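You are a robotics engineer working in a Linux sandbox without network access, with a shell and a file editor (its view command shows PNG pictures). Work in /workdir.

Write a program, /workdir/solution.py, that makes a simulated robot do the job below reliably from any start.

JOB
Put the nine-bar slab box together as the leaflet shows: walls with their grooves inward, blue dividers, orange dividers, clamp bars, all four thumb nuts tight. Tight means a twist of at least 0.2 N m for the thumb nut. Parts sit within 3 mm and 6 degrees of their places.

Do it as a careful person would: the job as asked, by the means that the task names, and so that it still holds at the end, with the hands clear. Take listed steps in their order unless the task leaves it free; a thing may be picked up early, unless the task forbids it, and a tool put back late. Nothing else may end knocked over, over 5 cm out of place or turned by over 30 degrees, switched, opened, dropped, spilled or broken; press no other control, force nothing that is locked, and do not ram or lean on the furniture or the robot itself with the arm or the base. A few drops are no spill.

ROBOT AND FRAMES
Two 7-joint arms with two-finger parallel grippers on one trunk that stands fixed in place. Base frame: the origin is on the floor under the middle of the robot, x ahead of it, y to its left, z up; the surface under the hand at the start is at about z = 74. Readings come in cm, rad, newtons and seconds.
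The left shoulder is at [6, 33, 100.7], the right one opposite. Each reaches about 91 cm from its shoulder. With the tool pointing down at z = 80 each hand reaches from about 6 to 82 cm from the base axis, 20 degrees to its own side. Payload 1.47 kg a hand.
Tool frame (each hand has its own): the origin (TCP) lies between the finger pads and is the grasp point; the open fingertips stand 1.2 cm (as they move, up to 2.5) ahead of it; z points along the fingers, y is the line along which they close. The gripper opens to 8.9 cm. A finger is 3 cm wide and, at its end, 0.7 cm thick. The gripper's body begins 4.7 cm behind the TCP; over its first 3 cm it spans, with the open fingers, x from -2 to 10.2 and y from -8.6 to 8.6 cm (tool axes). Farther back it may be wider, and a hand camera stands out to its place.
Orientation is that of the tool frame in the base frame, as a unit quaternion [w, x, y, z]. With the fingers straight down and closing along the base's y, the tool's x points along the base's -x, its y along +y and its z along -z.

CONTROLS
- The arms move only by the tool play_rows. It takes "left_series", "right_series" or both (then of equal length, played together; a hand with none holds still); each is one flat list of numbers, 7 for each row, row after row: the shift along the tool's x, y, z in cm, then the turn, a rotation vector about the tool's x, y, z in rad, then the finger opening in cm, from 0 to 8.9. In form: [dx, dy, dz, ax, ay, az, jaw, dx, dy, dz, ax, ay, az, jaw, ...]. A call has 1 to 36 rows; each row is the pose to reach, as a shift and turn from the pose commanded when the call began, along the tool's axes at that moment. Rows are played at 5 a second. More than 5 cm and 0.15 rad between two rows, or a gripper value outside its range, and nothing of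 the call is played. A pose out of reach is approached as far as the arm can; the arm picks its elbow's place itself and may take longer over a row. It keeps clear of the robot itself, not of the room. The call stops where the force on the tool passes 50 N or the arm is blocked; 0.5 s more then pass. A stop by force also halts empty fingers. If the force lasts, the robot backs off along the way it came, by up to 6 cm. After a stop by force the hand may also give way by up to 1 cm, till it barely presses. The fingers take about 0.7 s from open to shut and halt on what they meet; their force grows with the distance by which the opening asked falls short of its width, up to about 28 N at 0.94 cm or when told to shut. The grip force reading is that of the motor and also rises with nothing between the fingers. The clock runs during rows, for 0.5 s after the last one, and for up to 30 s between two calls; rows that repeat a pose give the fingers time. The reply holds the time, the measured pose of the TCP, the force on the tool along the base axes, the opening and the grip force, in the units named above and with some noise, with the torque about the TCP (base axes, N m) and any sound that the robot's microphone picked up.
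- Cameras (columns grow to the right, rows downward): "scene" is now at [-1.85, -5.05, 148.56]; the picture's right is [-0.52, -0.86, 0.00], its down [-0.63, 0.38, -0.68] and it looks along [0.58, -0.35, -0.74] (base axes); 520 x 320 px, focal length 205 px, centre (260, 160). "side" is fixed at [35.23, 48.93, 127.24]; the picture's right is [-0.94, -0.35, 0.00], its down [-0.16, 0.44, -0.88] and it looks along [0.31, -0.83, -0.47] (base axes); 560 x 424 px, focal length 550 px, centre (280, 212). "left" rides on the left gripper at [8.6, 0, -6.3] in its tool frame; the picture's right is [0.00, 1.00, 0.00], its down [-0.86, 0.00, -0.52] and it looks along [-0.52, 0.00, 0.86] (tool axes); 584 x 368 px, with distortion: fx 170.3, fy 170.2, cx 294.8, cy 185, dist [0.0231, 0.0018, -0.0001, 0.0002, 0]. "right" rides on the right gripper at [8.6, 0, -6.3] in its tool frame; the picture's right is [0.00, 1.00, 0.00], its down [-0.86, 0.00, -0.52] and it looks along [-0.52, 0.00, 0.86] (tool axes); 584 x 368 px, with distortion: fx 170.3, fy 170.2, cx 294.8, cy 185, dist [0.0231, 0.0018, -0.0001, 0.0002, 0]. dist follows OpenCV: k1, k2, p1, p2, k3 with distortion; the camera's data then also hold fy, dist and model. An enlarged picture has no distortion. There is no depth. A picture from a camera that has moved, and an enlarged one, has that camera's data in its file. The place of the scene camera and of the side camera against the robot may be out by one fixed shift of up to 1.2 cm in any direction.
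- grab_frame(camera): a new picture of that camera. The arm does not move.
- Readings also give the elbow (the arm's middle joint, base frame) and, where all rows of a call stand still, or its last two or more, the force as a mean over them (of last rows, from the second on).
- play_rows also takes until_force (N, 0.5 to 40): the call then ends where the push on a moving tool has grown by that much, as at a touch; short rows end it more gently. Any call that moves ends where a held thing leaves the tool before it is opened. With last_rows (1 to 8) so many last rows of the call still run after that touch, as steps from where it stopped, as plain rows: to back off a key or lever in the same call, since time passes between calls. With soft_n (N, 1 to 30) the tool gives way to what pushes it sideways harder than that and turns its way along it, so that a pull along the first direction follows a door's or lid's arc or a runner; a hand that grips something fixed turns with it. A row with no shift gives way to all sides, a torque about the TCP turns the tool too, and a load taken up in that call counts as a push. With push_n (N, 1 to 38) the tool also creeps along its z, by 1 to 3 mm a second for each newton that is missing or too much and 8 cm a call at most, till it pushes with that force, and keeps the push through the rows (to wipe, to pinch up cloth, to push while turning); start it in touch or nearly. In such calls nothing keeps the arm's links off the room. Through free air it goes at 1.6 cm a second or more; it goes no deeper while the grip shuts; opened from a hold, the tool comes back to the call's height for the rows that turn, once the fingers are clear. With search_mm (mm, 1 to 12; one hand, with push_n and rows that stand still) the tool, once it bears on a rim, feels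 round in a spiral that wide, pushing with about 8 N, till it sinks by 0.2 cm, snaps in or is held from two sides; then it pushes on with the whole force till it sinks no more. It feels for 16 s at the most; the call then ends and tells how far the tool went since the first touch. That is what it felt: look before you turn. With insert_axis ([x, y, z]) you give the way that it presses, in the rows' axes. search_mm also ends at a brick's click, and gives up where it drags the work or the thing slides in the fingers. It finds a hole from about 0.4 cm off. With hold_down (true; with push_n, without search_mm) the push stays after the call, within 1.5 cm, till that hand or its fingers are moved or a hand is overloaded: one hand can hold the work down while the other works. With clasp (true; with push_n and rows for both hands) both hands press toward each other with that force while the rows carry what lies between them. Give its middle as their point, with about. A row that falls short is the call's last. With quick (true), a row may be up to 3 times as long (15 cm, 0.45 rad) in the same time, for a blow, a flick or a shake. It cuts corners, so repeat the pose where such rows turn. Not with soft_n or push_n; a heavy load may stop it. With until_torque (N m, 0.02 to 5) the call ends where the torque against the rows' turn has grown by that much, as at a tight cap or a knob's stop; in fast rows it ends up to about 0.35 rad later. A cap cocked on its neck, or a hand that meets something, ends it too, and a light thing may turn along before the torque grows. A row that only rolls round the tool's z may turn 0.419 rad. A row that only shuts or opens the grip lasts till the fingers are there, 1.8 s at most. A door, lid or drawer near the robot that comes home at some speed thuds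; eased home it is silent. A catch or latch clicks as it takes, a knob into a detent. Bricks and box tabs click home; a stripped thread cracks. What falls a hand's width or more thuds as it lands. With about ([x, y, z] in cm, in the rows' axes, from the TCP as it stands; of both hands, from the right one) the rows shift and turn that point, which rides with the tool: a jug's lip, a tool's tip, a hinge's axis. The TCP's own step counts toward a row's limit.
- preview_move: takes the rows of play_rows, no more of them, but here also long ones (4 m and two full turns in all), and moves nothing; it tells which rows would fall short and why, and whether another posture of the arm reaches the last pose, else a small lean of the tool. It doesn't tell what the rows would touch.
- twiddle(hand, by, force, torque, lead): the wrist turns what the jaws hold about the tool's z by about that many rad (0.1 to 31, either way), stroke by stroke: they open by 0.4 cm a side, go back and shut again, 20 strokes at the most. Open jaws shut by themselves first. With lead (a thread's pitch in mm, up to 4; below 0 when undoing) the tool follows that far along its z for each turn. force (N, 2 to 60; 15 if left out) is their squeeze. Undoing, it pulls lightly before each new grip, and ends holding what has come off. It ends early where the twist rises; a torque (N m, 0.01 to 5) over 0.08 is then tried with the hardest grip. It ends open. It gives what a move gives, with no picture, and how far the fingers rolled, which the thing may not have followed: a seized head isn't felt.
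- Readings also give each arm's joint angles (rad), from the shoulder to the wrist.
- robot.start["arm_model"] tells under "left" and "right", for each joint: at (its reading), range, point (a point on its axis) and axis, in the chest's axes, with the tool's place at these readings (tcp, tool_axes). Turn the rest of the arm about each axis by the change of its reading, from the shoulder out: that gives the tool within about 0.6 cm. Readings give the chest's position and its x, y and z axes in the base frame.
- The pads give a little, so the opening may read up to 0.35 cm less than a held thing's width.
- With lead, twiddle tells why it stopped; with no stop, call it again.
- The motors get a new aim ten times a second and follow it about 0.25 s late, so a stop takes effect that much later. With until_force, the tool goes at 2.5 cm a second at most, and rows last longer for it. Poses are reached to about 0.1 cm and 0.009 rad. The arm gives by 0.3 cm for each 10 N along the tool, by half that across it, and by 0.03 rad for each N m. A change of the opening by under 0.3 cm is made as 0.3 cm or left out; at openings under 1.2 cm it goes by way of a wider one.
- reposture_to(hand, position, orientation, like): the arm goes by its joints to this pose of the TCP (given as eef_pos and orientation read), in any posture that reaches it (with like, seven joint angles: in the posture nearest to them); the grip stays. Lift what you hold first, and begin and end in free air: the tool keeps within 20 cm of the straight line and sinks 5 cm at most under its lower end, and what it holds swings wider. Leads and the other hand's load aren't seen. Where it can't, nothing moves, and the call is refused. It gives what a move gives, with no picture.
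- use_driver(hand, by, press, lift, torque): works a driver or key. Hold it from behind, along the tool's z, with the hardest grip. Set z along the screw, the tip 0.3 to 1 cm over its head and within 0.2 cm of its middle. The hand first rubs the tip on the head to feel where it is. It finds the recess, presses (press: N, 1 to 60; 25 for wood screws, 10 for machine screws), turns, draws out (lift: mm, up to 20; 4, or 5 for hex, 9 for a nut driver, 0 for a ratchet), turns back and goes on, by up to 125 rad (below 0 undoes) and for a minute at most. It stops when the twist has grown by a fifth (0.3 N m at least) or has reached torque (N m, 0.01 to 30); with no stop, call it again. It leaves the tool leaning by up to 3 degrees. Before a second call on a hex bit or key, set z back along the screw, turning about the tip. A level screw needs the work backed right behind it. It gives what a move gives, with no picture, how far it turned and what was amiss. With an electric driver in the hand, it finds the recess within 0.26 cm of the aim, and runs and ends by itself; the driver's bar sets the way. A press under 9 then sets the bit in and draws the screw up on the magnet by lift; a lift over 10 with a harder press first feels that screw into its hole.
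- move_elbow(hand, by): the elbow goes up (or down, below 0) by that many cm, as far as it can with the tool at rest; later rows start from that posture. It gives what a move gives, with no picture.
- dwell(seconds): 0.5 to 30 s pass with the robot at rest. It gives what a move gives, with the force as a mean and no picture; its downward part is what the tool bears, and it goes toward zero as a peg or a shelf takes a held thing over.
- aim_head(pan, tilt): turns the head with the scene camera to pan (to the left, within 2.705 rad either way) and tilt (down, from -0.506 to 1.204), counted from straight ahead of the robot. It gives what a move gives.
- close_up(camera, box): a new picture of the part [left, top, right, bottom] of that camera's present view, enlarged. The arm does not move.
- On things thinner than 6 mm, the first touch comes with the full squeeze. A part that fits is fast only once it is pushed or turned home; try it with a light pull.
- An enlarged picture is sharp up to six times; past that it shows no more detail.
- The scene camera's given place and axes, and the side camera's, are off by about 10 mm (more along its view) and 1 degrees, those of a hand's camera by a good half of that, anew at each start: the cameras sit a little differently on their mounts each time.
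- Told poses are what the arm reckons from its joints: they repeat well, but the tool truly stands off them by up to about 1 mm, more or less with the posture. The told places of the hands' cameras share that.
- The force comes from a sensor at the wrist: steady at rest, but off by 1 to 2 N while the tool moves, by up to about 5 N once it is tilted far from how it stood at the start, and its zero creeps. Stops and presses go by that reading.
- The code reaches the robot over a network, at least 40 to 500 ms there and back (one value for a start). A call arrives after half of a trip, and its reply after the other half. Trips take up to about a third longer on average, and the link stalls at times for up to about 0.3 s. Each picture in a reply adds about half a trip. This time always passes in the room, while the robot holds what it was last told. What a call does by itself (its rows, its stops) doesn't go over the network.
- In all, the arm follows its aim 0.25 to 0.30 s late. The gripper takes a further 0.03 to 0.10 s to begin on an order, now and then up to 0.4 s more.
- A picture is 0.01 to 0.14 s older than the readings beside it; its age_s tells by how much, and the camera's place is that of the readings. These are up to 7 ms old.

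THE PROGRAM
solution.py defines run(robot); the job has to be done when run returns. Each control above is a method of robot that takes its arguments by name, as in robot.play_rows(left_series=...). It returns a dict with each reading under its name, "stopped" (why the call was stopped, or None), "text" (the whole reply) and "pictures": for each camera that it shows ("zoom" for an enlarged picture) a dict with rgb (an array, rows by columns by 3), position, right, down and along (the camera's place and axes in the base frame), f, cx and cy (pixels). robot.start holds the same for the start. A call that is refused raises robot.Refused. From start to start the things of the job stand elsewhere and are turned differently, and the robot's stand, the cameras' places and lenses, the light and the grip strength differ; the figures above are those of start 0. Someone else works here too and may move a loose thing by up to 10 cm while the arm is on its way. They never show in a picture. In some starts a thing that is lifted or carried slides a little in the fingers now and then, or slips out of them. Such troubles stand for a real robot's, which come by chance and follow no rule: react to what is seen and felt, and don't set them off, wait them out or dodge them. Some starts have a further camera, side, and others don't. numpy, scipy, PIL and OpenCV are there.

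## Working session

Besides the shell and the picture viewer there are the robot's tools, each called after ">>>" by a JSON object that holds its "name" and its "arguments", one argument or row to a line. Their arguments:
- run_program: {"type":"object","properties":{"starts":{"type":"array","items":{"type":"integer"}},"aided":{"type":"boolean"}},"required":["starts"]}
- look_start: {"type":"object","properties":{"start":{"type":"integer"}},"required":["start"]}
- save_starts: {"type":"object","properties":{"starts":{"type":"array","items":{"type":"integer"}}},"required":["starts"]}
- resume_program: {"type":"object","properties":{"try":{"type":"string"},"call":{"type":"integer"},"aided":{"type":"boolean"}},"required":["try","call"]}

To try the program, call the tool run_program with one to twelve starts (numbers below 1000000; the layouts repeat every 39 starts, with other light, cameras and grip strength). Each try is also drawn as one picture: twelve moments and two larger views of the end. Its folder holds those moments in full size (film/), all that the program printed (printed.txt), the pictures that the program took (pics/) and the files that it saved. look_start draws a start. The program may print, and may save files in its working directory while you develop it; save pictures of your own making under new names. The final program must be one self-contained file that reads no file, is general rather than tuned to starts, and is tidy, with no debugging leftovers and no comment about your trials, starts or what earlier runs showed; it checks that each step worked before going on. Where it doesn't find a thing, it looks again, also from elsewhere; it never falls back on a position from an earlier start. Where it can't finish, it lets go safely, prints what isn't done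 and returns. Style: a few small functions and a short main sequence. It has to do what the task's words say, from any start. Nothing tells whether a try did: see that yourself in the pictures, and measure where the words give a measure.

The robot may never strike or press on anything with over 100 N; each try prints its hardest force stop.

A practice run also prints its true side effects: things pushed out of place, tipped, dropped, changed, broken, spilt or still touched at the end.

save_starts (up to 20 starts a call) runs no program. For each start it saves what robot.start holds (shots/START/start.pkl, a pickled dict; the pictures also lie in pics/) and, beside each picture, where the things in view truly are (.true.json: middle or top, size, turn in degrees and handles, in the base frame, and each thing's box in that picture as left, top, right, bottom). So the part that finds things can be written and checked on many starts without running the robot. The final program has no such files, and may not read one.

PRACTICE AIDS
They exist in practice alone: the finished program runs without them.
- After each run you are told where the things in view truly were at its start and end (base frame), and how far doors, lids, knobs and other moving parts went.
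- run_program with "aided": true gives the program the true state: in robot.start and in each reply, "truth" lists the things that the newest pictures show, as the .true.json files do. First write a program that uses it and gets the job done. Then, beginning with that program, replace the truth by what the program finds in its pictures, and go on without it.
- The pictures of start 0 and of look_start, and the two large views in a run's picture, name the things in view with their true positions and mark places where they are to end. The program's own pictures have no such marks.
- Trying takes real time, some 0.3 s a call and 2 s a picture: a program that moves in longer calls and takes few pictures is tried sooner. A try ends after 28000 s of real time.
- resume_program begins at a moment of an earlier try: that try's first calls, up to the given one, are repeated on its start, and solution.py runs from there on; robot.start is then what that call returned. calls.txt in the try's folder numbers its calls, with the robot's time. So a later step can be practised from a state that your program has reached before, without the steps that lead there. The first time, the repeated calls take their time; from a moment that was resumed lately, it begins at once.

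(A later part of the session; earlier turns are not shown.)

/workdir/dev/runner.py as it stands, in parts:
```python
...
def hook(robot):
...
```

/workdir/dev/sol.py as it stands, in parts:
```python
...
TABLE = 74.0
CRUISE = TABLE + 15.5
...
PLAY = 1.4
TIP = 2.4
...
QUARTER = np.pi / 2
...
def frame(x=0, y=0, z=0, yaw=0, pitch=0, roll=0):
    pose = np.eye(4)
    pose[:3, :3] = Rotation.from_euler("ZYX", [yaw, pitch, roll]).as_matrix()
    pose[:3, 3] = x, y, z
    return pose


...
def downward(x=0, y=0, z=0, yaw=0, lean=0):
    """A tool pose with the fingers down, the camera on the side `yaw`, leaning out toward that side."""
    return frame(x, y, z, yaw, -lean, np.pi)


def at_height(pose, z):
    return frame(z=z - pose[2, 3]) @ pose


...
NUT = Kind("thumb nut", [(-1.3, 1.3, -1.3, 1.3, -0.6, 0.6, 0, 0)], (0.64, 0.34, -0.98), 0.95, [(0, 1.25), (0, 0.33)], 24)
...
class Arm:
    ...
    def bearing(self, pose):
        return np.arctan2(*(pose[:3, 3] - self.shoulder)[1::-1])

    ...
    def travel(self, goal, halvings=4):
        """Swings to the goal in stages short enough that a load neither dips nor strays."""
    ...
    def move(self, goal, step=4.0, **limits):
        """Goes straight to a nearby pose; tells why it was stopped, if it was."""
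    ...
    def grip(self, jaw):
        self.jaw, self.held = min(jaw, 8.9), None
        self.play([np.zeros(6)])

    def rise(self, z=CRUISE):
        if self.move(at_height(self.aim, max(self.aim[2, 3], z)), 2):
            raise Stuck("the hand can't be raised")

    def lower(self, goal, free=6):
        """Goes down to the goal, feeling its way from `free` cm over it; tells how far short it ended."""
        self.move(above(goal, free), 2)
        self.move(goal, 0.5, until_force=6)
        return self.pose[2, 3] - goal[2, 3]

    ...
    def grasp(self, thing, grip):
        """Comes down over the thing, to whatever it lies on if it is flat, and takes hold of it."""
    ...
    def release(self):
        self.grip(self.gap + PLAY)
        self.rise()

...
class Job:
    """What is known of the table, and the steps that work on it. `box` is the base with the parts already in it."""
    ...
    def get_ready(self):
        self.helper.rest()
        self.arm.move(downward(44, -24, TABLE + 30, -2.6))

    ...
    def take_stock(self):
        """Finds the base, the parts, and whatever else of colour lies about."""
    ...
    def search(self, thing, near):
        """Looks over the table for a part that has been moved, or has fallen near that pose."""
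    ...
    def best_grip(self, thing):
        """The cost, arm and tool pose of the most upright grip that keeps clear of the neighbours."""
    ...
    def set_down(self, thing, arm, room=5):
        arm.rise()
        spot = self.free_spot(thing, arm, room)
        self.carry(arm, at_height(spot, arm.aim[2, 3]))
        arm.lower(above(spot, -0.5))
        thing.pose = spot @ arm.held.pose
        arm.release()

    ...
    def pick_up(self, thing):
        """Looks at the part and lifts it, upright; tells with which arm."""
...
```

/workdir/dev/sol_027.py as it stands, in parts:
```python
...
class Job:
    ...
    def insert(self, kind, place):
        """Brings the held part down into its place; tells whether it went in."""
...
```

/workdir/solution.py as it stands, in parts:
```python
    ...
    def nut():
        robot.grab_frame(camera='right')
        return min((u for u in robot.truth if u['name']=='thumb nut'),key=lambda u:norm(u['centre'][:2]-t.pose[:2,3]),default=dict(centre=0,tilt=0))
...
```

>>> {"name": "run_program", "arguments": {
  "starts": [129,135],
  "aided": true
}}

```text
start 129: the program ran to its end; ended at 242 s after 128 calls; force stops 0; side effects: none; picture: runs/050_start129/film.png
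truly, at the start (base frame, cm): slab box base middle [70.5, -30.4, 78.1], turned -88.0 degrees; long wall middle [68.9, -11.7, 77.1], turned 0.0 degrees; long wall middle [68.9, -45.1, 77.1], turned -180.0 degrees; short wall middle [68.9, -7.4, 77.1], turned 0.0 degrees; short wall middle [68.9, -49.4, 77.1], turned -180.0 degrees; blue divider middle [68.9, -3.4, 77.1], turned 0.0 degrees; blue divider middle [68.9, -53.4, 77.1], turned -180.0 degrees; orange divider middle [68.9, 0.1, 77.1], turned 0.0 degrees; orange divider middle [68.9, -56.9, 77.1], turned -180.0 degrees; clamp bar middle [57.4, -28.4, 74.5], turned -90.0 degrees; clamp bar middle [50.7, -27.4, 74.5], turned -80.0 degrees; thumb nut middle [52.1, -3.4, 74.6], turned -103.0 degrees; thumb nut middle [53.0, -10.3, 74.6], turned -163.0 degrees; thumb nut middle [41.6, -20.7, 74.6], turned -84.0 degrees; thumb nut middle [56.1, -60.5, 74.6], turned -179.0 degrees; green soap strip middle [54.9, 9.8, 74.7], turned 0.0 degrees
truly, at the end (base frame, cm): 
table 0 4 0.03 0.7; table 0 2.6 0.1 0.8; table -0.52 4 0.76 0.9; table -0.52 2.6 0.85 0.7; table 1.05 4 1.32 0.8; table 1.05 2.6 1.36 0.8; 
0.7 0 tilt 180 short 0.08 gap 2.52 Fz 2.6 28.1 up: gap 2.52 77.4 180
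cent call last):
  File "solution.py", line 21, in run
    a.travel(downward(*t.pose[:2,3],CRUISE,yaw,0)); u=nut(); t.pose=frame(*u['centre'])
                                                                    ~~~~~^^^^^^^^^^^^^^
TypeError: sol.frame() argument after * must be an iterable, not int

start 135: the program ran to its end; ended at 556 s after 331 calls; force stops 0; side effects: none; picture: runs/050_start135/film.png
truly, at the start (base frame, cm): slab box base middle [71.1, -26.9, 78.1], turned 83.0 degrees; long wall middle [68.9, -11.7, 77.1], turned 0.0 degrees; long wall middle [68.9, -45.1, 77.1], turned -180.0 degrees; short wall middle [68.9, -7.4, 77.1], turned 0.0 degrees; short wall middle [68.9, -49.4, 77.1], turned -180.0 degrees; blue divider middle [68.9, -3.4, 77.1], turned 0.0 degrees; blue divider middle [68.9, -53.4, 77.1], turned -180.0 degrees; orange divider middle [68.9, 0.1, 77.1], turned 0.0 degrees; orange divider middle [68.9, -56.9, 77.1], turned -180.0 degrees; clamp bar middle [57.4, -28.4, 74.5], turned -90.0 degrees; clamp bar middle [50.2, -27.9, 74.5], turned -77.0 degrees; thumb nut middle [53.1, -1.9, 74.6], turned 21.0 degrees; thumb nut middle [38.6, -21.5, 74.6], turned -165.0 degrees; thumb nut middle [50.9, -50.0, 74.6], turned -27.0 degrees; thumb nut middle [38.7, -38.9, 74.6], turned -102.0 degrees; green soap strip middle [54.9, 40.3, 74.7], turned -1.0 degrees
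truly, at the end (base frame, cm): slab box base middle [71.1, -26.9, 78.1], turned 83.0 degrees; long wall middle [68.9, -11.7, 77.1], turned 0.0 degrees; long wall middle [68.9, -45.1, 77.1], turned -180.0 degrees; short wall middle [68.9, -7.4, 77.1], turned 0.0 degrees; short wall middle [68.9, -49.4, 77.1], turned -180.0 degrees; blue divider middle [68.9, -3.4, 77.1], turned 0.0 degrees; blue divider middle [68.9, -53.4, 77.1], turned -180.0 degrees; orange divider middle [68.9, 0.1, 77.1], turned 0.0 degrees; orange divider middle [68.9, -56.9, 77.1], turned -180.0 degrees; clamp bar middle [57.4, -28.4, 74.5], turned -90.0 degrees; clamp bar middle [50.2, -27.9, 74.5], turned -77.0 degrees; thumb nut middle [39.1, -0.5, 74.6], turned -121.0 degrees; thumb nut middle [38.6, -21.5, 74.6], turned -165.0 degrees; thumb nut middle [50.9, -50.0, 74.6], turned -27.0 degrees; thumb nut middle [38.7, -38.9, 74.6], turned -102.0 degrees; green soap strip middle [54.9, 9.8, 74.7], turned 0.0 degrees
lost
lost
table 0 4 0.07 0.8; table 0 2.6 0.17 0.4; table -0.52 4 0.85 3.3; table -0.52 2.6 0.89 -0.3; table 1.05 4 1.37 -1.0; table 1.05 2.6 1.4 -1.1; 
0.7 0 tilt 0 short 0.12 gap 2.53 Fz 4.6 24.0 up: gap 2.53 77.4 0
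0.6 0 tilt 0 short 0.22 gap 2.53 Fz 1.8 23.5 up: gap 2.53 77.3 0
0.5 0 tilt 0 short 0.33 gap 2.53 Fz 1.5 23.8 up: gap 2.53 77.2 0
0.4 0 tilt 0 short 0.43 gap 2.53 Fz 1.5 23.9 up: gap 2.53 77.1 0
0.55 0.3 tilt 0 short 0.10 gap 2.53 Fz 1.8 23.8 up: gap 2.53 77.4 0
0.45 0.3 tilt 0 short 0.23 gap 2.53 Fz 1.6 23.8 up: gap 2.53 77.3 0
0.35 0.3 tilt 0 short 0.33 gap 2.53 Fz 1.5 24.0 up: gap 2.53 77.2 1
0.25 0.3 tilt 0 short 0.43 gap 2.53 Fz 1.5 23.7 up: gap 2.53 77.1 0
```

```bash
cd /workdir; cp dev/sol.py solution.py; W=170 dev/lg 050_start135 | awk '/#turn_over thumb/{f=1} /#search/{f=0} f' | grep -v 'repos\|#lower' | sed -E 's/ T=\[[^]]*\]//; s/stopped in row.*force on.*/TOUCH/' | head -100
```

```text
#turn_over thumb nut@[53.1 -1.9 74.6 0.5]
#set_down thumb nut@[53.1 -1.9 74.6 0.5] right 16
40 play_ p=[53.1,-2.02,89.5] a=30.3,0.1,-0.1 F=[0.0,0.0,-0.7] g=2.56
42 play_ p=[40.01,-1.04,82.22] a=-1.9,-0.2,-0.0 F=[0.1,-0.2,-0.4] g=2.56
43 play_ p=[39.98,-0.9,76.59] a=-1.9,-0.2,-0.0 F=[0.1,-0.3,-0.6] g=2.53 TOUCH
44 play_ p=[39.94,-0.98,76.61] a=-1.9,-0.2,-0.0 F=[0.1,-0.3,-0.3] g=3.95
45 play_ p=[39.99,-1.0,89.55] a=-1.9,-0.1,-0.0 F=[0.0,-0.2,-0.3] g=3.95
#grasp thumb nut@[40 -1. 74.6 -31.7] [40.83 -1.87 76.78 -46.74 29.79 180]
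48 play_ p=[40.87,-1.85,89.53] a=-46.6,-29.9,0.2 F=[0.2,-0.1,-0.7] g=3.95
49 play_ p=[40.8,-1.9,82.83] a=-46.6,-29.9,0.2 F=[0.5,0.2,-0.7] g=3.95
50 play_ p=[40.84,-1.87,76.92] a=-46.7,-29.7,0.2 F=[0.6,0.0,0.1] g=3.91 TOUCH
51 play_ p=[40.87,-1.88,76.98] a=-46.7,-29.8,0.1 F=[0.1,-0.5,1.7] g=2.6
52 play_ p=[40.79,-1.89,89.51] a=-46.7,-29.7,0.2 F=[0.2,0.3,-1.2] g=2.6
57 play_ p=[38.57,0.48,82.32] a=-46.6,60.2,-0.2 F=[0.7,-0.2,-1.8] g=2.6
58 play_ p=[38.64,0.54,76.63] a=-46.4,60.1,-0.3 F=[0.9,-0.2,-1.4] g=2.6 TOUCH
59 play_ p=[38.64,0.53,76.64] a=-46.4,60.1,-0.3 F=[1.0,-0.3,-1.3] g=3.95
60 play_ p=[38.56,0.49,89.57] a=-46.4,60.1,-0.3 F=[0.6,-0.3,-1.2] g=3.95
#grasp thumb nut@[40 -1. 74.6 -31.7] [40.83 -1.87 77.38 -46.74 29.79 180]
65 play_ p=[40.84,-1.88,89.52] a=-46.7,-29.7,0.1 F=[0.3,0.3,-0.9] g=3.95
66 play_ p=[40.78,-1.94,83.31] a=-46.7,-29.7,0.1 F=[0.5,0.1,-0.7] g=3.95
67 play_ p=[40.92,-1.86,78.94] a=-46.6,-29.8,0.4 F=[0.7,0.1,-0.3] g=4.01 TOUCH
#grasp raised Lost [40.01 -1. 74.6 -31.74 0 0]
#drag_clear thumb nut@[40 -1. 74.6 -31.7] [40.83 -1.87 77.38 -46.74 29.79 180]
68 play_ p=[40.82,-1.83,78.93] a=-46.8,-29.5,-0.1 F=[0.4,0.5,-0.6] g=5.4
69 play_ p=[40.81,-1.89,89.54] a=-46.8,-29.5,-0.0 F=[0.1,0.5,-0.6] g=5.4
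71 play_ p=[40.59,-1.6,89.5] a=-46.8,-29.5,-0.1 F=[0.3,0.2,-0.7] g=0.0
72 play_ p=[40.57,-1.63,81.93] a=-46.8,-29.6,-0.1 F=[0.5,0.4,-0.9] g=0.0
73 play_ p=[40.6,-1.62,76.91] a=-46.8,-29.5,-0.1 F=[0.1,0.0,0.1] g=0.0 TOUCH
74 play_ p=[41.76,-0.39,76.91] a=-46.8,-29.5,-0.1 F=[0.4,0.5,-0.3] g=0.0 TOUCH
#turn_over raised Lost [40.01 -1. 74.6 -31.74 0 0]
75 play_ p=[41.75,-0.47,76.99] a=-46.8,-29.5,-0.1 F=[-0.2,-0.9,1.8] g=1.37
76 play_ p=[41.76,-0.44,89.54] a=-46.8,-29.5,-0.1 F=[0.3,0.8,-0.8] g=1.41
#turn_over thumb nut@[46.8 6.4 74.6 179.8]
#set_down thumb nut@[46.8 6.4 74.6 179.8] right 16
161 play_ p=[46.86,6.38,89.5] a=44.7,-0.0,-0.1 F=[0.2,-0.1,-1.0] g=2.53
163 play_ p=[40.02,-1.03,82.09] a=133.0,0.0,-0.1 F=[-0.3,-0.3,-1.1] g=2.53
164 play_ p=[40.08,-1.05,76.6] a=133.0,0.0,-0.1 F=[0.3,-0.3,-0.3] g=2.53 TOUCH
165 play_ p=[40.08,-1.05,76.6] a=133.0,0.0,-0.1 F=[0.1,-0.1,-0.3] g=3.95
166 play_ p=[40.03,-1.04,89.51] a=133.0,0.0,-0.1 F=[0.1,-0.1,-0.5] g=3.95
#grasp thumb nut@[40 -1. 74.6 -91.7] [40.83 -1.88 76.78 -46.75 29.79 180]
170 play_ p=[40.87,-1.93,89.55] a=-46.6,-29.9,0.2 F=[0.4,0.1,-1.1] g=3.95
171 play_ p=[40.84,-1.93,82.71] a=-46.7,-29.9,0.1 F=[0.0,0.2,-0.7] g=3.95
172 play_ p=[40.88,-1.86,76.9] a=-46.7,-29.9,0.1 F=[0.4,0.0,-0.3] g=3.95 TOUCH
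173 play_ p=[40.95,-1.9,76.99] a=-46.7,-29.9,0.1 F=[0.8,-0.6,1.6] g=2.53
174 play_ p=[40.83,-1.89,89.51] a=-46.7,-29.9,0.1 F=[0.3,0.3,-1.2] g=2.53
179 play_ p=[38.6,0.54,82.4] a=-46.7,60.0,0.0 F=[1.0,-0.9,-2.0] g=2.53
180 play_ p=[38.64,0.52,76.62] a=-46.7,60.0,0.0 F=[1.2,-0.1,-1.6] g=2.53 TOUCH
181 play_ p=[38.63,0.5,76.62] a=-46.7,60.0,0.0 F=[1.1,-0.2,-1.9] g=3.91
182 play_ p=[38.59,0.53,89.51] a=-46.7,59.9,0.1 F=[1.1,-0.3,-1.9] g=3.91
#grasp thumb nut@[40 -1. 74.6 -91.7] [40.83 -1.88 77.38 -46.75 29.79 180]
187 play_ p=[40.89,-1.87,89.51] a=-46.9,-29.8,-0.1 F=[0.5,0.0,-1.0] g=3.91
188 play_ p=[40.83,-1.91,83.38] a=-46.9,-29.8,-0.1 F=[0.3,0.1,-1.4] g=3.91
189 play_ p=[40.87,-1.93,77.36] a=-46.9,-29.8,-0.1 F=[0.5,0.1,-1.0] g=3.91
190 play_ p=[40.87,-1.91,77.36] a=-46.9,-29.8,-0.1 F=[0.5,0.3,-0.7] g=2.53
191 play_ p=[40.87,-1.88,89.51] a=-46.9,-29.7,-0.0 F=[0.6,0.0,-1.6] g=2.53
196 play_ p=[38.6,0.57,82.04] a=-46.7,60.2,-0.1 F=[1.3,-0.2,-2.3] g=2.53
197 play_ p=[38.63,0.55,76.62] a=-46.5,60.2,-0.1 F=[1.2,0.0,-1.8] g=2.53 TOUCH
198 play_ p=[38.63,0.53,76.62] a=-46.4,60.2,-0.2 F=[1.0,-0.4,-2.0] g=3.91
199 play_ p=[38.57,0.46,89.49] a=-46.4,60.2,-0.2 F=[1.0,-0.3,-2.0] g=3.91
202 play_ p=[33.99,-1.04,89.49] a=-46.7,-0.0,0.0 F=[-0.1,-0.2,-0.6] g=3.91
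203 play_ p=[34.03,-1.06,82.09] a=-46.7,0.0,-0.1 F=[0.2,-0.1,-0.6] g=3.91
204 play_ p=[34.05,-1.04,76.47] a=-46.7,-0.0,0.0 F=[-0.1,-0.6,0.8] g=3.91 TOUCH
205 play_ p=[34.02,-1.01,89.46] a=-46.7,-0.0,0.0 F=[0.0,-0.2,-0.9] g=3.91
207 play_ p=[34.0,-0.99,89.48] a=-46.7,-0.0,0.0 F=[0.2,0.0,-0.5] g=2.64
208 play_ p=[34.04,-1.02,82.06] a=-46.7,0.0,-0.1 F=[0.1,-0.1,-0.5] g=2.64
209 play_ p=[34.07,-1.02,76.57] a=-46.7,-0.0,0.0 F=[-0.2,-0.4,0.4] g=2.64 TOUCH
210 play_ p=[34.02,-1.04,89.48] a=-46.7,-0.0,0.1 F=[0.4,0.1,-0.8] g=2.64
212 play_ p=[34.85,-1.89,89.5] a=-46.9,-30.0,0.0 F=[0.4,0.0,-1.1] g=4.05
213 play_ p=[34.83,-1.94,81.79] a=-46.9,-30.0,0.0 F=[0.3,-0.1,-1.0] g=4.05
214 play_ p=[34.96,-1.87,76.93] a=-46.8,-30.0,0.2 F=[-0.3,-1.5,3.3] g=3.48 TOUCH
215 play_ p=[34.84,-1.9,89.46] a=-46.9,-30.0,0.0 F=[0.5,0.1,-1.2] g=4.05
217 play_ p=[34.84,-1.86,89.46] a=-46.9,-30.0,-0.1 F=[0.3,0.2,-1.1] g=2.64
218 play_ p=[34.81,-1.9,81.73] a=-46.7,-29.7,-0.1 F=[0.3,0.2,-1.2] g=2.64
219 play_ p=[34.88,-1.81,76.97] a=-46.7,-29.7,0.1 F=[0.5,-0.1,-0.3] g=2.64 TOUCH
220 play_ p=[34.86,-1.93,89.52] a=-46.7,-29.6,-0.0 F=[0.7,0.0,-1.0] g=2.64
225 play_ p=[32.61,0.54,89.49] a=-46.7,60.1,0.1 F=[1.0,-0.2,-1.8] g=4.05
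226 play_ p=[32.64,0.55,80.88] a=-47.0,60.2,0.3 F=[0.9,-0.2,-1.9] g=4.05
227 play_ p=[32.59,0.5,76.56] a=-47.0,60.2,0.3 F=[0.7,-0.2,-1.0] g=4.05 TOUCH
228 play_ p=[32.62,0.44,89.52] a=-46.7,60.1,0.1 F=[1.0,-0.2,-1.8] g=4.05
230 play_ p=[32.62,0.46,89.49] a=-46.7,60.1,0.1 F=[1.1,-0.1,-1.8] g=2.64
231 play_ p=[32.61,0.51,80.85] a=-46.9,60.2,0.1 F=[1.1,0.0,-1.9] g=2.64
232 play_ p=[32.63,0.54,76.59] a=-47.0,60.2,0.3 F=[0.9,-0.3,-1.1] g=2.64 TOUCH
233 play_ p=[32.57,0.47,89.5] a=-46.7,60.1,0.1 F=[1.1,-0.4,-2.0] g=2.64
237 grab_frame
239 play_ p=[40.08,-1.32,89.51] a=-46.9,-29.7,-0.3 F=[0.4,0.2,-1.0] g=4.05
240 play_ p=[40.03,-1.42,82.7] a=-46.9,-29.7,-0.1 F=[0.5,0.1,-1.1] g=4.05
241 play_ p=[40.09,-1.42,76.9] a=-46.8,-29.7,0.0 F=[0.2,-0.5,2.0] g=4.05
242 play_ p=[40.09,-1.41,76.97] a=-46.8,-29.6,0.1 F=[-0.9,-1.8,4.6] g=2.53
243 play_ p=[40.03,-1.39,79.83] a=-46.8,-29.7,0.0 F=[0.3,0.1,-1.5] g=2.53
244 grab_frame
245 play_ p=[40.09,-1.4,76.99] a=-46.8,-29.7,0.0 F=[0.3,0.3,-0.7] g=2.53 TOUCH
246 play_ p=[40.01,-1.35,77.0] a=-46.8,-29.7,0.0 F=[0.5,0.1,-1.1] g=3.95
247 play_ p=[40.06,-1.38,89.55] a=-46.8,-29.7,0.1 F=[0.8,-0.2,-1.0] g=3.95
249 grab_frame
251 play_ p=[40.02,-1.41,89.47] a=-46.9,-30.0,0.1 F=[0.3,0.1,-1.1] g=3.95
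252 play_ p=[40.06,-1.36,82.62] a=-47.0,-30.0,0.0 F=[0.4,0.2,-1.1] g=3.95
253 play_ p=[40.08,-1.44,76.9] a=-46.9,-29.9,0.2 F=[0.4,0.2,-0.4] g=3.91 TOUCH
254 play_ p=[40.08,-1.35,76.98] a=-46.9,-30.0,0.1 F=[0.0,-0.4,1.8] g=2.53
255 play_ p=[39.97,-1.39,79.65] a=-47.0,-30.0,0.0 F=[0.5,0.1,-1.5] g=2.53
256 grab_frame
```

```bash
cd /workdir; cat > dev/nuts3.py <<'E'
"""practice fixture: two ways of turning a nut over"""
import sys; sys.path.insert(0,'/workdir/dev')
from runner import *
def stand(job,nut,before,after,play=PLAY):
    arm=job.arm; sol.PLAY=play
    try: arm.grasp(nut,before)
    finally: sol.PLAY=PLAY
    arm.rise(); arm.travel(at_height(after,CRUISE)); arm.lower(after); arm.release()
def turn(job,nut,way,tell):
    arm=job.arm; job.set_down(nut,arm,16)
    spot=frame(*nut.pose[:2,3],TABLE,arm.bearing(nut.pose))
    pose=lambda z,lean,s: spot@downward(0,0,z,-QUARTER,lean)@frame(-s,0,-TIP)
    stand(job,nut,pose(0.5,-0.38,0.3),pose(1.5,1.1,0.3)); tell('rim')
    if way=='A': return stand(job,nut,pose(1.3,-0.52,-0.3),pose(0.9,1.05,-0.3),5)
    arm.grip(0); arm.travel(spot@downward(y=-3,z=CRUISE-TABLE)); arm.lower(spot@downward(y=-3,z=1.9+TIP))
    arm.move(spot@downward(z=1.9+TIP),0.3); arm.rise()
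def run(robot):
    robot=hook(robot)
    def tell(w):
        if w!='rim': a.travel(downward(*t.pose[:2,3],CRUISE+4,a.bearing(t.pose),0)@frame(-2,3))
        robot.grab_frame(camera='right')
        u=min((u for u in robot.truth if u['name']=='thumb nut'),key=lambda u:norm(u['centre'][:2]-t.pose[:2,3]),default=None)
        print(w,u and ((u['centre'][:2]-t.pose[:2,3]).round(1).tolist(),u['tilt']),end=' '); return u
    try:
        job=Job(robot); a=job.arm; job.get_ready(); job.take_stock()
        t=min((t for t in job.loose if t.kind is NUT),key=lambda t:job.best_grip(t)[0])
        for way in 'AABBAABB':
            print(way,end=' ')
            try: job.pick_up(t); turn(job,t,way,tell)
            except Lost as l: print('LOST',end=' '); a.release()
            u=tell('end'); print()
            if u: t.pose=frame(*u['centre'][:2],74.6)
            else: job.search(t,t.pose)
    except Exception: robot.say(traceback.format_exc()); print(traceback.format_exc()[-300:])
E
cp dev/nuts3.py solution.py
```

```text
(no output)
```

>>> {"name": "run_program", "arguments": {
  "starts": [126,129,134,135],
  "aided": true
}}

```text
start 126: the program ran to its end; ended at 774 s after 383 calls; force stops 0; side effects: none; picture: runs/051_start126/film.png
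truly, at the start (base frame, cm): slab box base middle [70.2, -29.4, 78.1], turned -92.0 degrees; long wall middle [68.9, -11.7, 77.1], turned 0.0 degrees; long wall middle [68.9, -45.1, 77.1], turned -180.0 degrees; short wall middle [68.9, -7.4, 77.1], turned 0.0 degrees; short wall middle [68.9, -49.4, 77.1], turned -180.0 degrees; blue divider middle [68.9, -3.4, 77.1], turned 0.0 degrees; blue divider middle [68.9, -53.4, 77.1], turned -180.0 degrees; orange divider middle [68.9, 0.1, 77.1], turned 0.0 degrees; orange divider middle [68.9, -56.9, 77.1], turned -180.0 degrees; clamp bar middle [57.0, -27.3, 74.5], turned -88.0 degrees; clamp bar middle [52.3, -28.4, 74.5], turned -87.0 degrees; thumb nut middle [52.4, -55.7, 74.6], turned 138.0 degrees; thumb nut middle [41.9, -19.3, 74.6], turned 154.0 degrees; thumb nut middle [41.5, -46.2, 74.6], turned -124.0 degrees; thumb nut middle [47.9, -46.0, 74.6], turned -153.0 degrees; green soap strip middle [54.9, 40.3, 74.7], turned -1.0 degrees
truly, at the end (base frame, cm): slab box base middle [70.2, -29.4, 78.1], turned -92.0 degrees; long wall middle [68.9, -11.7, 77.1], turned 0.0 degrees; long wall middle [68.9, -45.1, 77.1], turned -180.0 degrees; short wall middle [68.9, -7.4, 77.1], turned 0.0 degrees; short wall middle [68.9, -49.4, 77.1], turned -180.0 degrees; blue divider middle [68.9, -3.4, 77.1], turned 0.0 degrees; blue divider middle [68.9, -53.4, 77.1], turned -180.0 degrees; orange divider middle [68.9, 0.1, 77.1], turned 0.0 degrees; orange divider middle [68.9, -56.9, 77.1], turned -180.0 degrees; clamp bar middle [57.0, -27.3, 74.5], turned -88.0 degrees; clamp bar middle [52.3, -28.4, 74.5], turned -87.0 degrees; thumb nut middle [52.4, -55.7, 74.6], turned 138.0 degrees; thumb nut middle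 [41.9, -19.3, 74.6], turned 154.0 degrees; thumb nut middle [41.5, -46.2, 74.6], turned -124.0 degrees; thumb nut middle [42.3, 1.6, 74.6], turned 162.0 degrees; green soap strip middle [54.9, 9.8, 74.7], turned 0.0 degrees
A rim ([-0.7, -0.3], 90) LOST end None 
A rim ([-0.2, 0.3], 90) end ([0.1, 0.0], 0) 
B rim ([0.4, 0.6], 90) end ([-0.3, 1.3], 90) 
B LOST end ([-0.4, 0.6], 180) 
A rim ([-0.2, 0.2], 90) end ([-0.0, 0.0], 0) 
A LOST end ([-2.1, -3.2], 180) 
B rim ([-0.8, -0.4], 90) end ([-2.0, 1.0], 0) 
B LOST end ([2.3, 2.6], 180)

start 129: the program ran to its end; ended at 636 s after 381 calls; force stops 0; side effects: none; picture: runs/051_start129/film.png
truly, at the start (base frame, cm): slab box base middle [70.5, -30.4, 78.1], turned -88.0 degrees; long wall middle [68.9, -11.7, 77.1], turned 0.0 degrees; long wall middle [68.9, -45.1, 77.1], turned -180.0 degrees; short wall middle [68.9, -7.4, 77.1], turned 0.0 degrees; short wall middle [68.9, -49.4, 77.1], turned -180.0 degrees; blue divider middle [68.9, -3.4, 77.1], turned 0.0 degrees; blue divider middle [68.9, -53.4, 77.1], turned -180.0 degrees; orange divider middle [68.9, 0.1, 77.1], turned 0.0 degrees; orange divider middle [68.9, -56.9, 77.1], turned -180.0 degrees; clamp bar middle [57.4, -28.4, 74.5], turned -90.0 degrees; clamp bar middle [50.7, -27.4, 74.5], turned -80.0 degrees; thumb nut middle [52.1, -3.4, 74.6], turned -103.0 degrees; thumb nut middle [53.0, -10.3, 74.6], turned -163.0 degrees; thumb nut middle [41.6, -20.7, 74.6], turned -84.0 degrees; thumb nut middle [56.1, -60.5, 74.6], turned -179.0 degrees; green soap strip middle [54.9, 9.8, 74.7], turned 0.0 degrees
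truly, at the end (base frame, cm): slab box base middle [70.5, -30.4, 78.1], turned -88.0 degrees; long wall middle [68.9, -11.7, 77.1], turned 0.0 degrees; long wall middle [68.9, -45.1, 77.1], turned -180.0 degrees; short wall middle [68.9, -7.4, 77.1], turned 0.0 degrees; short wall middle [68.9, -49.4, 77.1], turned -180.0 degrees; blue divider middle [68.9, -3.4, 77.1], turned 0.0 degrees; blue divider middle [68.9, -53.4, 77.1], turned -180.0 degrees; orange divider middle [68.9, 0.1, 77.1], turned 0.0 degrees; orange divider middle [68.9, -56.9, 77.1], turned -180.0 degrees; clamp bar middle [57.4, -28.4, 74.5], turned -90.0 degrees; clamp bar middle [50.7, -27.4, 74.5], turned -80.0 degrees; thumb nut middle [41.0, -9.5, 74.6], turned -31.0 degrees; thumb nut middle [53.0, -10.3, 74.6], turned -163.0 degrees; thumb nut middle [41.6, -20.7, 74.6], turned -84.0 degrees; thumb nut middle [56.1, -60.5, 74.6], turned -179.0 degrees; green soap strip middle [54.9, 9.8, 74.7], turned 0.0 degrees
A rim ([-0.3, -0.0], 90) end ([0.2, -0.0], 180) 
A rim ([-0.2, 0.1], 90) end ([-0.0, 0.0], 0) 
B rim ([-0.3, -0.0], 90) end ([-0.7, 0.7], 90) 
B LOST end ([-0.2, 0.2], 180) 
A rim ([-0.4, 0.1], 90) LOST end ([-0.3, 0.6], 0) 
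A rim ([-0.2, 0.1], 90) LOST end ([2.2, -2.5], 0) 
B rim ([-0.1, 0.2], 90) end ([-1.4, 1.6], 180) 
B LOST end ([2.3, -10.1], 180)

start 134: the program ran to its end; ended at 578 s after 339 calls; force stops 0; side effects: none; picture: runs/051_start134/film.png
truly, at the start (base frame, cm): slab box base middle [69.7, -37.3, 78.1], turned -90.0 degrees; long wall middle [68.9, -21.7, 77.1], turned 0.0 degrees; long wall middle [68.9, -55.1, 77.1], turned -180.0 degrees; short wall middle [68.9, -17.4, 77.1], turned 0.0 degrees; short wall middle [68.9, -59.4, 77.1], turned -180.0 degrees; blue divider middle [68.9, -13.4, 77.1], turned 0.0 degrees; blue divider middle [68.9, -63.4, 77.1], turned -180.0 degrees; orange divider middle [68.9, -9.9, 77.1], turned 0.0 degrees; orange divider middle [68.9, -66.9, 77.1], turned -180.0 degrees; clamp bar middle [54.6, -42.8, 74.5], turned -91.0 degrees; clamp bar middle [44.8, -20.2, 74.5], turned -28.0 degrees; thumb nut middle [50.1, -10.2, 74.6], turned 52.0 degrees; thumb nut middle [42.5, -49.0, 74.6], turned -31.0 degrees; thumb nut middle [46.7, -44.0, 74.6], turned -81.0 degrees; thumb nut middle [53.4, -62.2, 74.6], turned -137.0 degrees; green soap strip middle [54.9, -0.2, 74.7], turned 0.0 degrees
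truly, at the end (base frame, cm): slab box base middle [69.7, -37.3, 78.1], turned -90.0 degrees; long wall middle [68.9, -21.7, 77.1], turned 0.0 degrees; long wall middle [68.9, -55.1, 77.1], turned -180.0 degrees; short wall middle [68.9, -17.4, 77.1], turned 0.0 degrees; short wall middle [68.9, -59.4, 77.1], turned -180.0 degrees; blue divider middle [68.9, -13.4, 77.1], turned 0.0 degrees; blue divider middle [68.9, -63.4, 77.1], turned -180.0 degrees; orange divider middle [68.9, -9.9, 77.1], turned 0.0 degrees; orange divider middle [68.9, -66.9, 77.1], turned -180.0 degrees; clamp bar middle [54.6, -42.8, 74.5], turned -91.0 degrees; clamp bar middle [44.8, -20.2, 74.5], turned -28.0 degrees; thumb nut middle [50.1, -10.2, 74.6], turned 52.0 degrees; thumb nut middle [40.8, -30.4, 74.6], turned 135.0 degrees; thumb nut middle [49.4, -29.3, 75.3], turned 15.0 degrees; thumb nut middle [53.4, -62.2, 74.6], turned -137.0 degrees; green soap strip middle [54.9, 30.3, 74.7], turned -1.0 degrees
A LOST end ([-4.2, -5.1], 0) 
A LOST end ([3.3, -0.7], 90) 
B rim ([-0.6, 0.9], 0) end ([-0.6, 0.9], 0) 
B LOST end ([0.1, 0.5], 0) 
A rim ([-0.0, 0.1], 90) end None 
A rim ([-0.1, 0.1], 90) end ([1.0, -1.7], 0) 
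B rim ([0.7, 0.2], 90) end ([0.7, 1.1], 90) 
B LOST end ([0.1, 2.1], 180)

start 135: the program ran to its end; ended at 755 s after 450 calls; force stops 0; side effects: none; picture: runs/051_start135/film.png
truly, at the start (base frame, cm): slab box base middle [71.1, -26.9, 78.1], turned 83.0 degrees; long wall middle [68.9, -11.7, 77.1], turned 0.0 degrees; long wall middle [68.9, -45.1, 77.1], turned -180.0 degrees; short wall middle [68.9, -7.4, 77.1], turned 0.0 degrees; short wall middle [68.9, -49.4, 77.1], turned -180.0 degrees; blue divider middle [68.9, -3.4, 77.1], turned 0.0 degrees; blue divider middle [68.9, -53.4, 77.1], turned -180.0 degrees; orange divider middle [68.9, 0.1, 77.1], turned 0.0 degrees; orange divider middle [68.9, -56.9, 77.1], turned -180.0 degrees; clamp bar middle [57.4, -28.4, 74.5], turned -90.0 degrees; clamp bar middle [50.2, -27.9, 74.5], turned -77.0 degrees; thumb nut middle [53.1, -1.9, 74.6], turned 21.0 degrees; thumb nut middle [38.6, -21.5, 74.6], turned -165.0 degrees; thumb nut middle [50.9, -50.0, 74.6], turned -27.0 degrees; thumb nut middle [38.7, -38.9, 74.6], turned -102.0 degrees; green soap strip middle [54.9, 40.3, 74.7], turned -1.0 degrees
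truly, at the end (base frame, cm): slab box base middle [71.1, -26.9, 78.1], turned 83.0 degrees; long wall middle [68.9, -11.7, 77.1], turned 0.0 degrees; long wall middle [68.9, -45.1, 77.1], turned -180.0 degrees; short wall middle [68.9, -7.4, 77.1], turned 0.0 degrees; short wall middle [68.9, -49.4, 77.1], turned -180.0 degrees; blue divider middle [68.9, -3.4, 77.1], turned 0.0 degrees; blue divider middle [68.9, -53.4, 77.1], turned -180.0 degrees; orange divider middle [68.9, 0.1, 77.1], turned 0.0 degrees; orange divider middle [68.9, -56.9, 77.1], turned -180.0 degrees; clamp bar middle [57.4, -28.4, 74.5], turned -90.0 degrees; clamp bar middle [50.2, -27.9, 74.5], turned -77.0 degrees; thumb nut middle [38.3, -0.2, 74.6], turned -155.0 degrees; thumb nut middle [38.6, -21.5, 74.6], turned -165.0 degrees; thumb nut middle [50.9, -50.0, 74.6], turned -27.0 degrees; thumb nut middle [38.7, -38.9, 74.6], turned -102.0 degrees; green soap strip middle [54.9, 9.8, 74.7], turned 0.0 degrees
A rim ([-0.3, -0.1], 90) end None 
A rim ([-0.6, -0.2], 90) end ([-0.2, 0.1], 0) 
B rim ([-0.7, -0.3], 90) end ([-2.1, 1.0], 180) 
B rim ([-1.6, 1.3], 0) end ([-1.6, 1.3], 0) 
A rim ([-0.8, -0.4], 90) end ([-0.1, 0.1], 180) 
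A rim ([-1.0, 1.1], 0) LOST end ([-1.0, 1.1], 0) 
B rim ([-0.3, -0.0], 90) end ([-1.7, 1.6], 180) 
B rim ([-1.1, -0.5], 90) end ([-1.7, 0.8], 0)
```

```bash
cd /workdir; cp dev/sol.py solution.py
```

```text
(no output)
```

```bash
cd /workdir; for s in 126 129 134; do echo == $s; W=260 dev/lg 051_start$s | grep -v '#lower\|grab_frame\|#fit' | grep -B3 'left the tool\|grasp raised\|set_down raised' | sed -E 's/ T=\[[^]]*\]//; s/ F=\[[^]]*\]//; s/stopped in row.*force on.*/TOUCH/' | cut -c1-150; done
```

```text
== 126
68 play_ p=[40.99,-5.16,83.2] a=-49.6,-29.7,-0.3 g=7.6
69 play_ p=[41.01,-5.16,77.26] a=-49.5,-29.7,-0.3 g=7.6
70 play_ p=[41.1,-5.16,77.42] a=-49.4,-30.1,0.2 g=2.35
71 play_ p=[40.98,-5.06,81.55] a=-49.4,-29.9,0.2 g=0.0 stopped in row 3 (right hand): the held thing left the tool; the commanded pose is now the meas
--
211 play_ p=[39.45,0.65,82.64] a=45.3,-0.1,0.0 g=4.0
212 play_ p=[39.52,0.57,76.66] a=45.3,-0.1,0.0 g=4.0
213 play_ p=[39.51,0.59,76.68] a=45.3,-0.1,0.0 g=1.2
#grasp raised Lost [39.42 0.6 74.6 0.21 0 0]
--
300 play_ p=[40.54,-1.46,82.88] a=-46.6,-21.7,-0.0 g=3.96
301 play_ p=[40.49,-1.43,76.91] a=-46.6,-21.7,-0.0 g=3.96
302 play_ p=[40.48,-1.42,76.92] a=-46.6,-21.7,-0.0 g=2.52
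303 play_ p=[40.45,-1.51,85.14] a=-46.7,-21.7,-0.1 g=0.0 stopped in row 5 (right hand): the held thing left the tool; the commanded pose is now the me
--
376 play_ p=[40.55,-1.46,82.86] a=-46.8,-21.9,-0.1 g=3.92
377 play_ p=[40.57,-1.42,76.92] a=-46.7,-21.9,-0.0 g=3.92
378 play_ p=[40.48,-1.4,76.91] a=-46.7,-21.9,-0.0 g=2.59
379 play_ p=[40.47,-1.43,89.58] a=-46.7,-21.8,0.1 g=0.0 stopped in row 7 (right hand): the held thing left the tool; the commanded pose is now the mea
== 129
192 play_ p=[38.9,-0.09,82.62] a=44.7,-0.0,0.0 g=4.0
193 play_ p=[38.85,-0.06,76.65] a=44.7,-0.0,0.0 g=4.0
194 play_ p=[38.84,-0.06,76.66] a=44.7,-0.0,0.0 g=1.19
#grasp raised Lost [38.89 -0.05 74.6 -0.16 0 0]
--
250 repos p=[39.27,-0.24,89.55] a=-39.0,37.6,-0.0 g=2.52
251 repos p=[38.71,0.44,89.48] a=-46.6,60.0,-0.2 g=2.52
252 play_ p=[38.72,0.45,82.34] a=-46.6,59.9,-0.2 g=2.52
253 play_ p=[38.72,0.39,78.34] a=-46.6,60.0,-0.2 g=0.0 stopped in row 9 (right hand): the held thing left the tool; the commanded pose is now the meas
--
304 repos p=[39.81,-0.82,89.51] a=-44.3,15.2,-0.0 g=2.52
305 repos p=[39.26,-0.17,89.54] a=-39.1,37.7,0.1 g=2.52
306 repos p=[38.67,0.45,89.53] a=-46.6,60.3,-0.1 g=2.52
307 play_ p=[38.64,0.42,82.35] a=-46.5,60.3,-0.3 g=0.0 stopped in row 4 (right hand): the held thing left the tool; the commanded pose is now the meas
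--
#set_down thumb nut@[38.7 0.6 74.6 0.8] right 16
375 play_ p=[38.66,0.55,89.46] a=45.8,-0.0,0.0 g=2.52
376 repos p=[39.99,-1.07,89.47] a=43.4,-0.0,-0.1 g=2.48
377 play_ p=[39.96,-1.04,88.95] a=43.4,-0.1,-0.1 g=0.0 heard: thud | stopped in row 1 (right hand): the held thing left the tool; the commanded pose i
#set_down raised Lost [39.96 -1.04 86.88 -1.57 0.06 -0.15]
== 134
37 play_ p=[46.74,-43.88,82.67] a=-14.4,-0.1,-0.2 g=4.0
38 play_ p=[46.73,-43.89,76.64] a=-14.5,0.0,-0.1 g=4.0
39 play_ p=[46.72,-43.88,76.65] a=-14.5,0.0,-0.1 g=0.0
#grasp raised Lost [46.69 -43.93 74.6 -179.4 0 0]
--
71 play_ p=[39.97,-34.63,82.85] a=-91.8,-21.7,-0.2 g=3.97
72 play_ p=[40.01,-34.63,76.88] a=-91.8,-21.6,-0.3 g=3.97
73 play_ p=[40.0,-34.64,76.88] a=-91.7,-21.6,-0.1 g=2.6
74 play_ p=[39.93,-34.58,84.29] a=-91.7,-21.5,0.0 g=0.0 stopped in row 5 (right hand): the held thing left the tool; the commanded pose is now the mea
--
131 play_ p=[39.26,-33.12,82.68] a=-0.3,-0.2,-0.0 g=4.0
132 play_ p=[39.27,-33.14,76.7] a=-0.3,-0.2,-0.0 g=4.0
133 play_ p=[39.26,-33.12,76.69] a=-0.3,-0.2,-0.0 g=2.57
134 play_ p=[39.23,-33.11,85.5] a=-0.3,-0.0,0.0 g=0.0 stopped in row 5 (right hand): the held thing left the tool; the commanded pose is now the measu
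--
326 play_ p=[40.69,-32.51,82.65] a=-0.1,-0.1,0.2 g=4.0
327 play_ p=[40.7,-32.52,76.68] a=-0.1,-0.1,0.1 g=4.0
328 play_ p=[40.69,-32.52,76.68] a=-0.1,-0.1,0.1 g=1.21
#grasp raised Lost [40.69 -32.47 74.6 -0.22 0 0]
```

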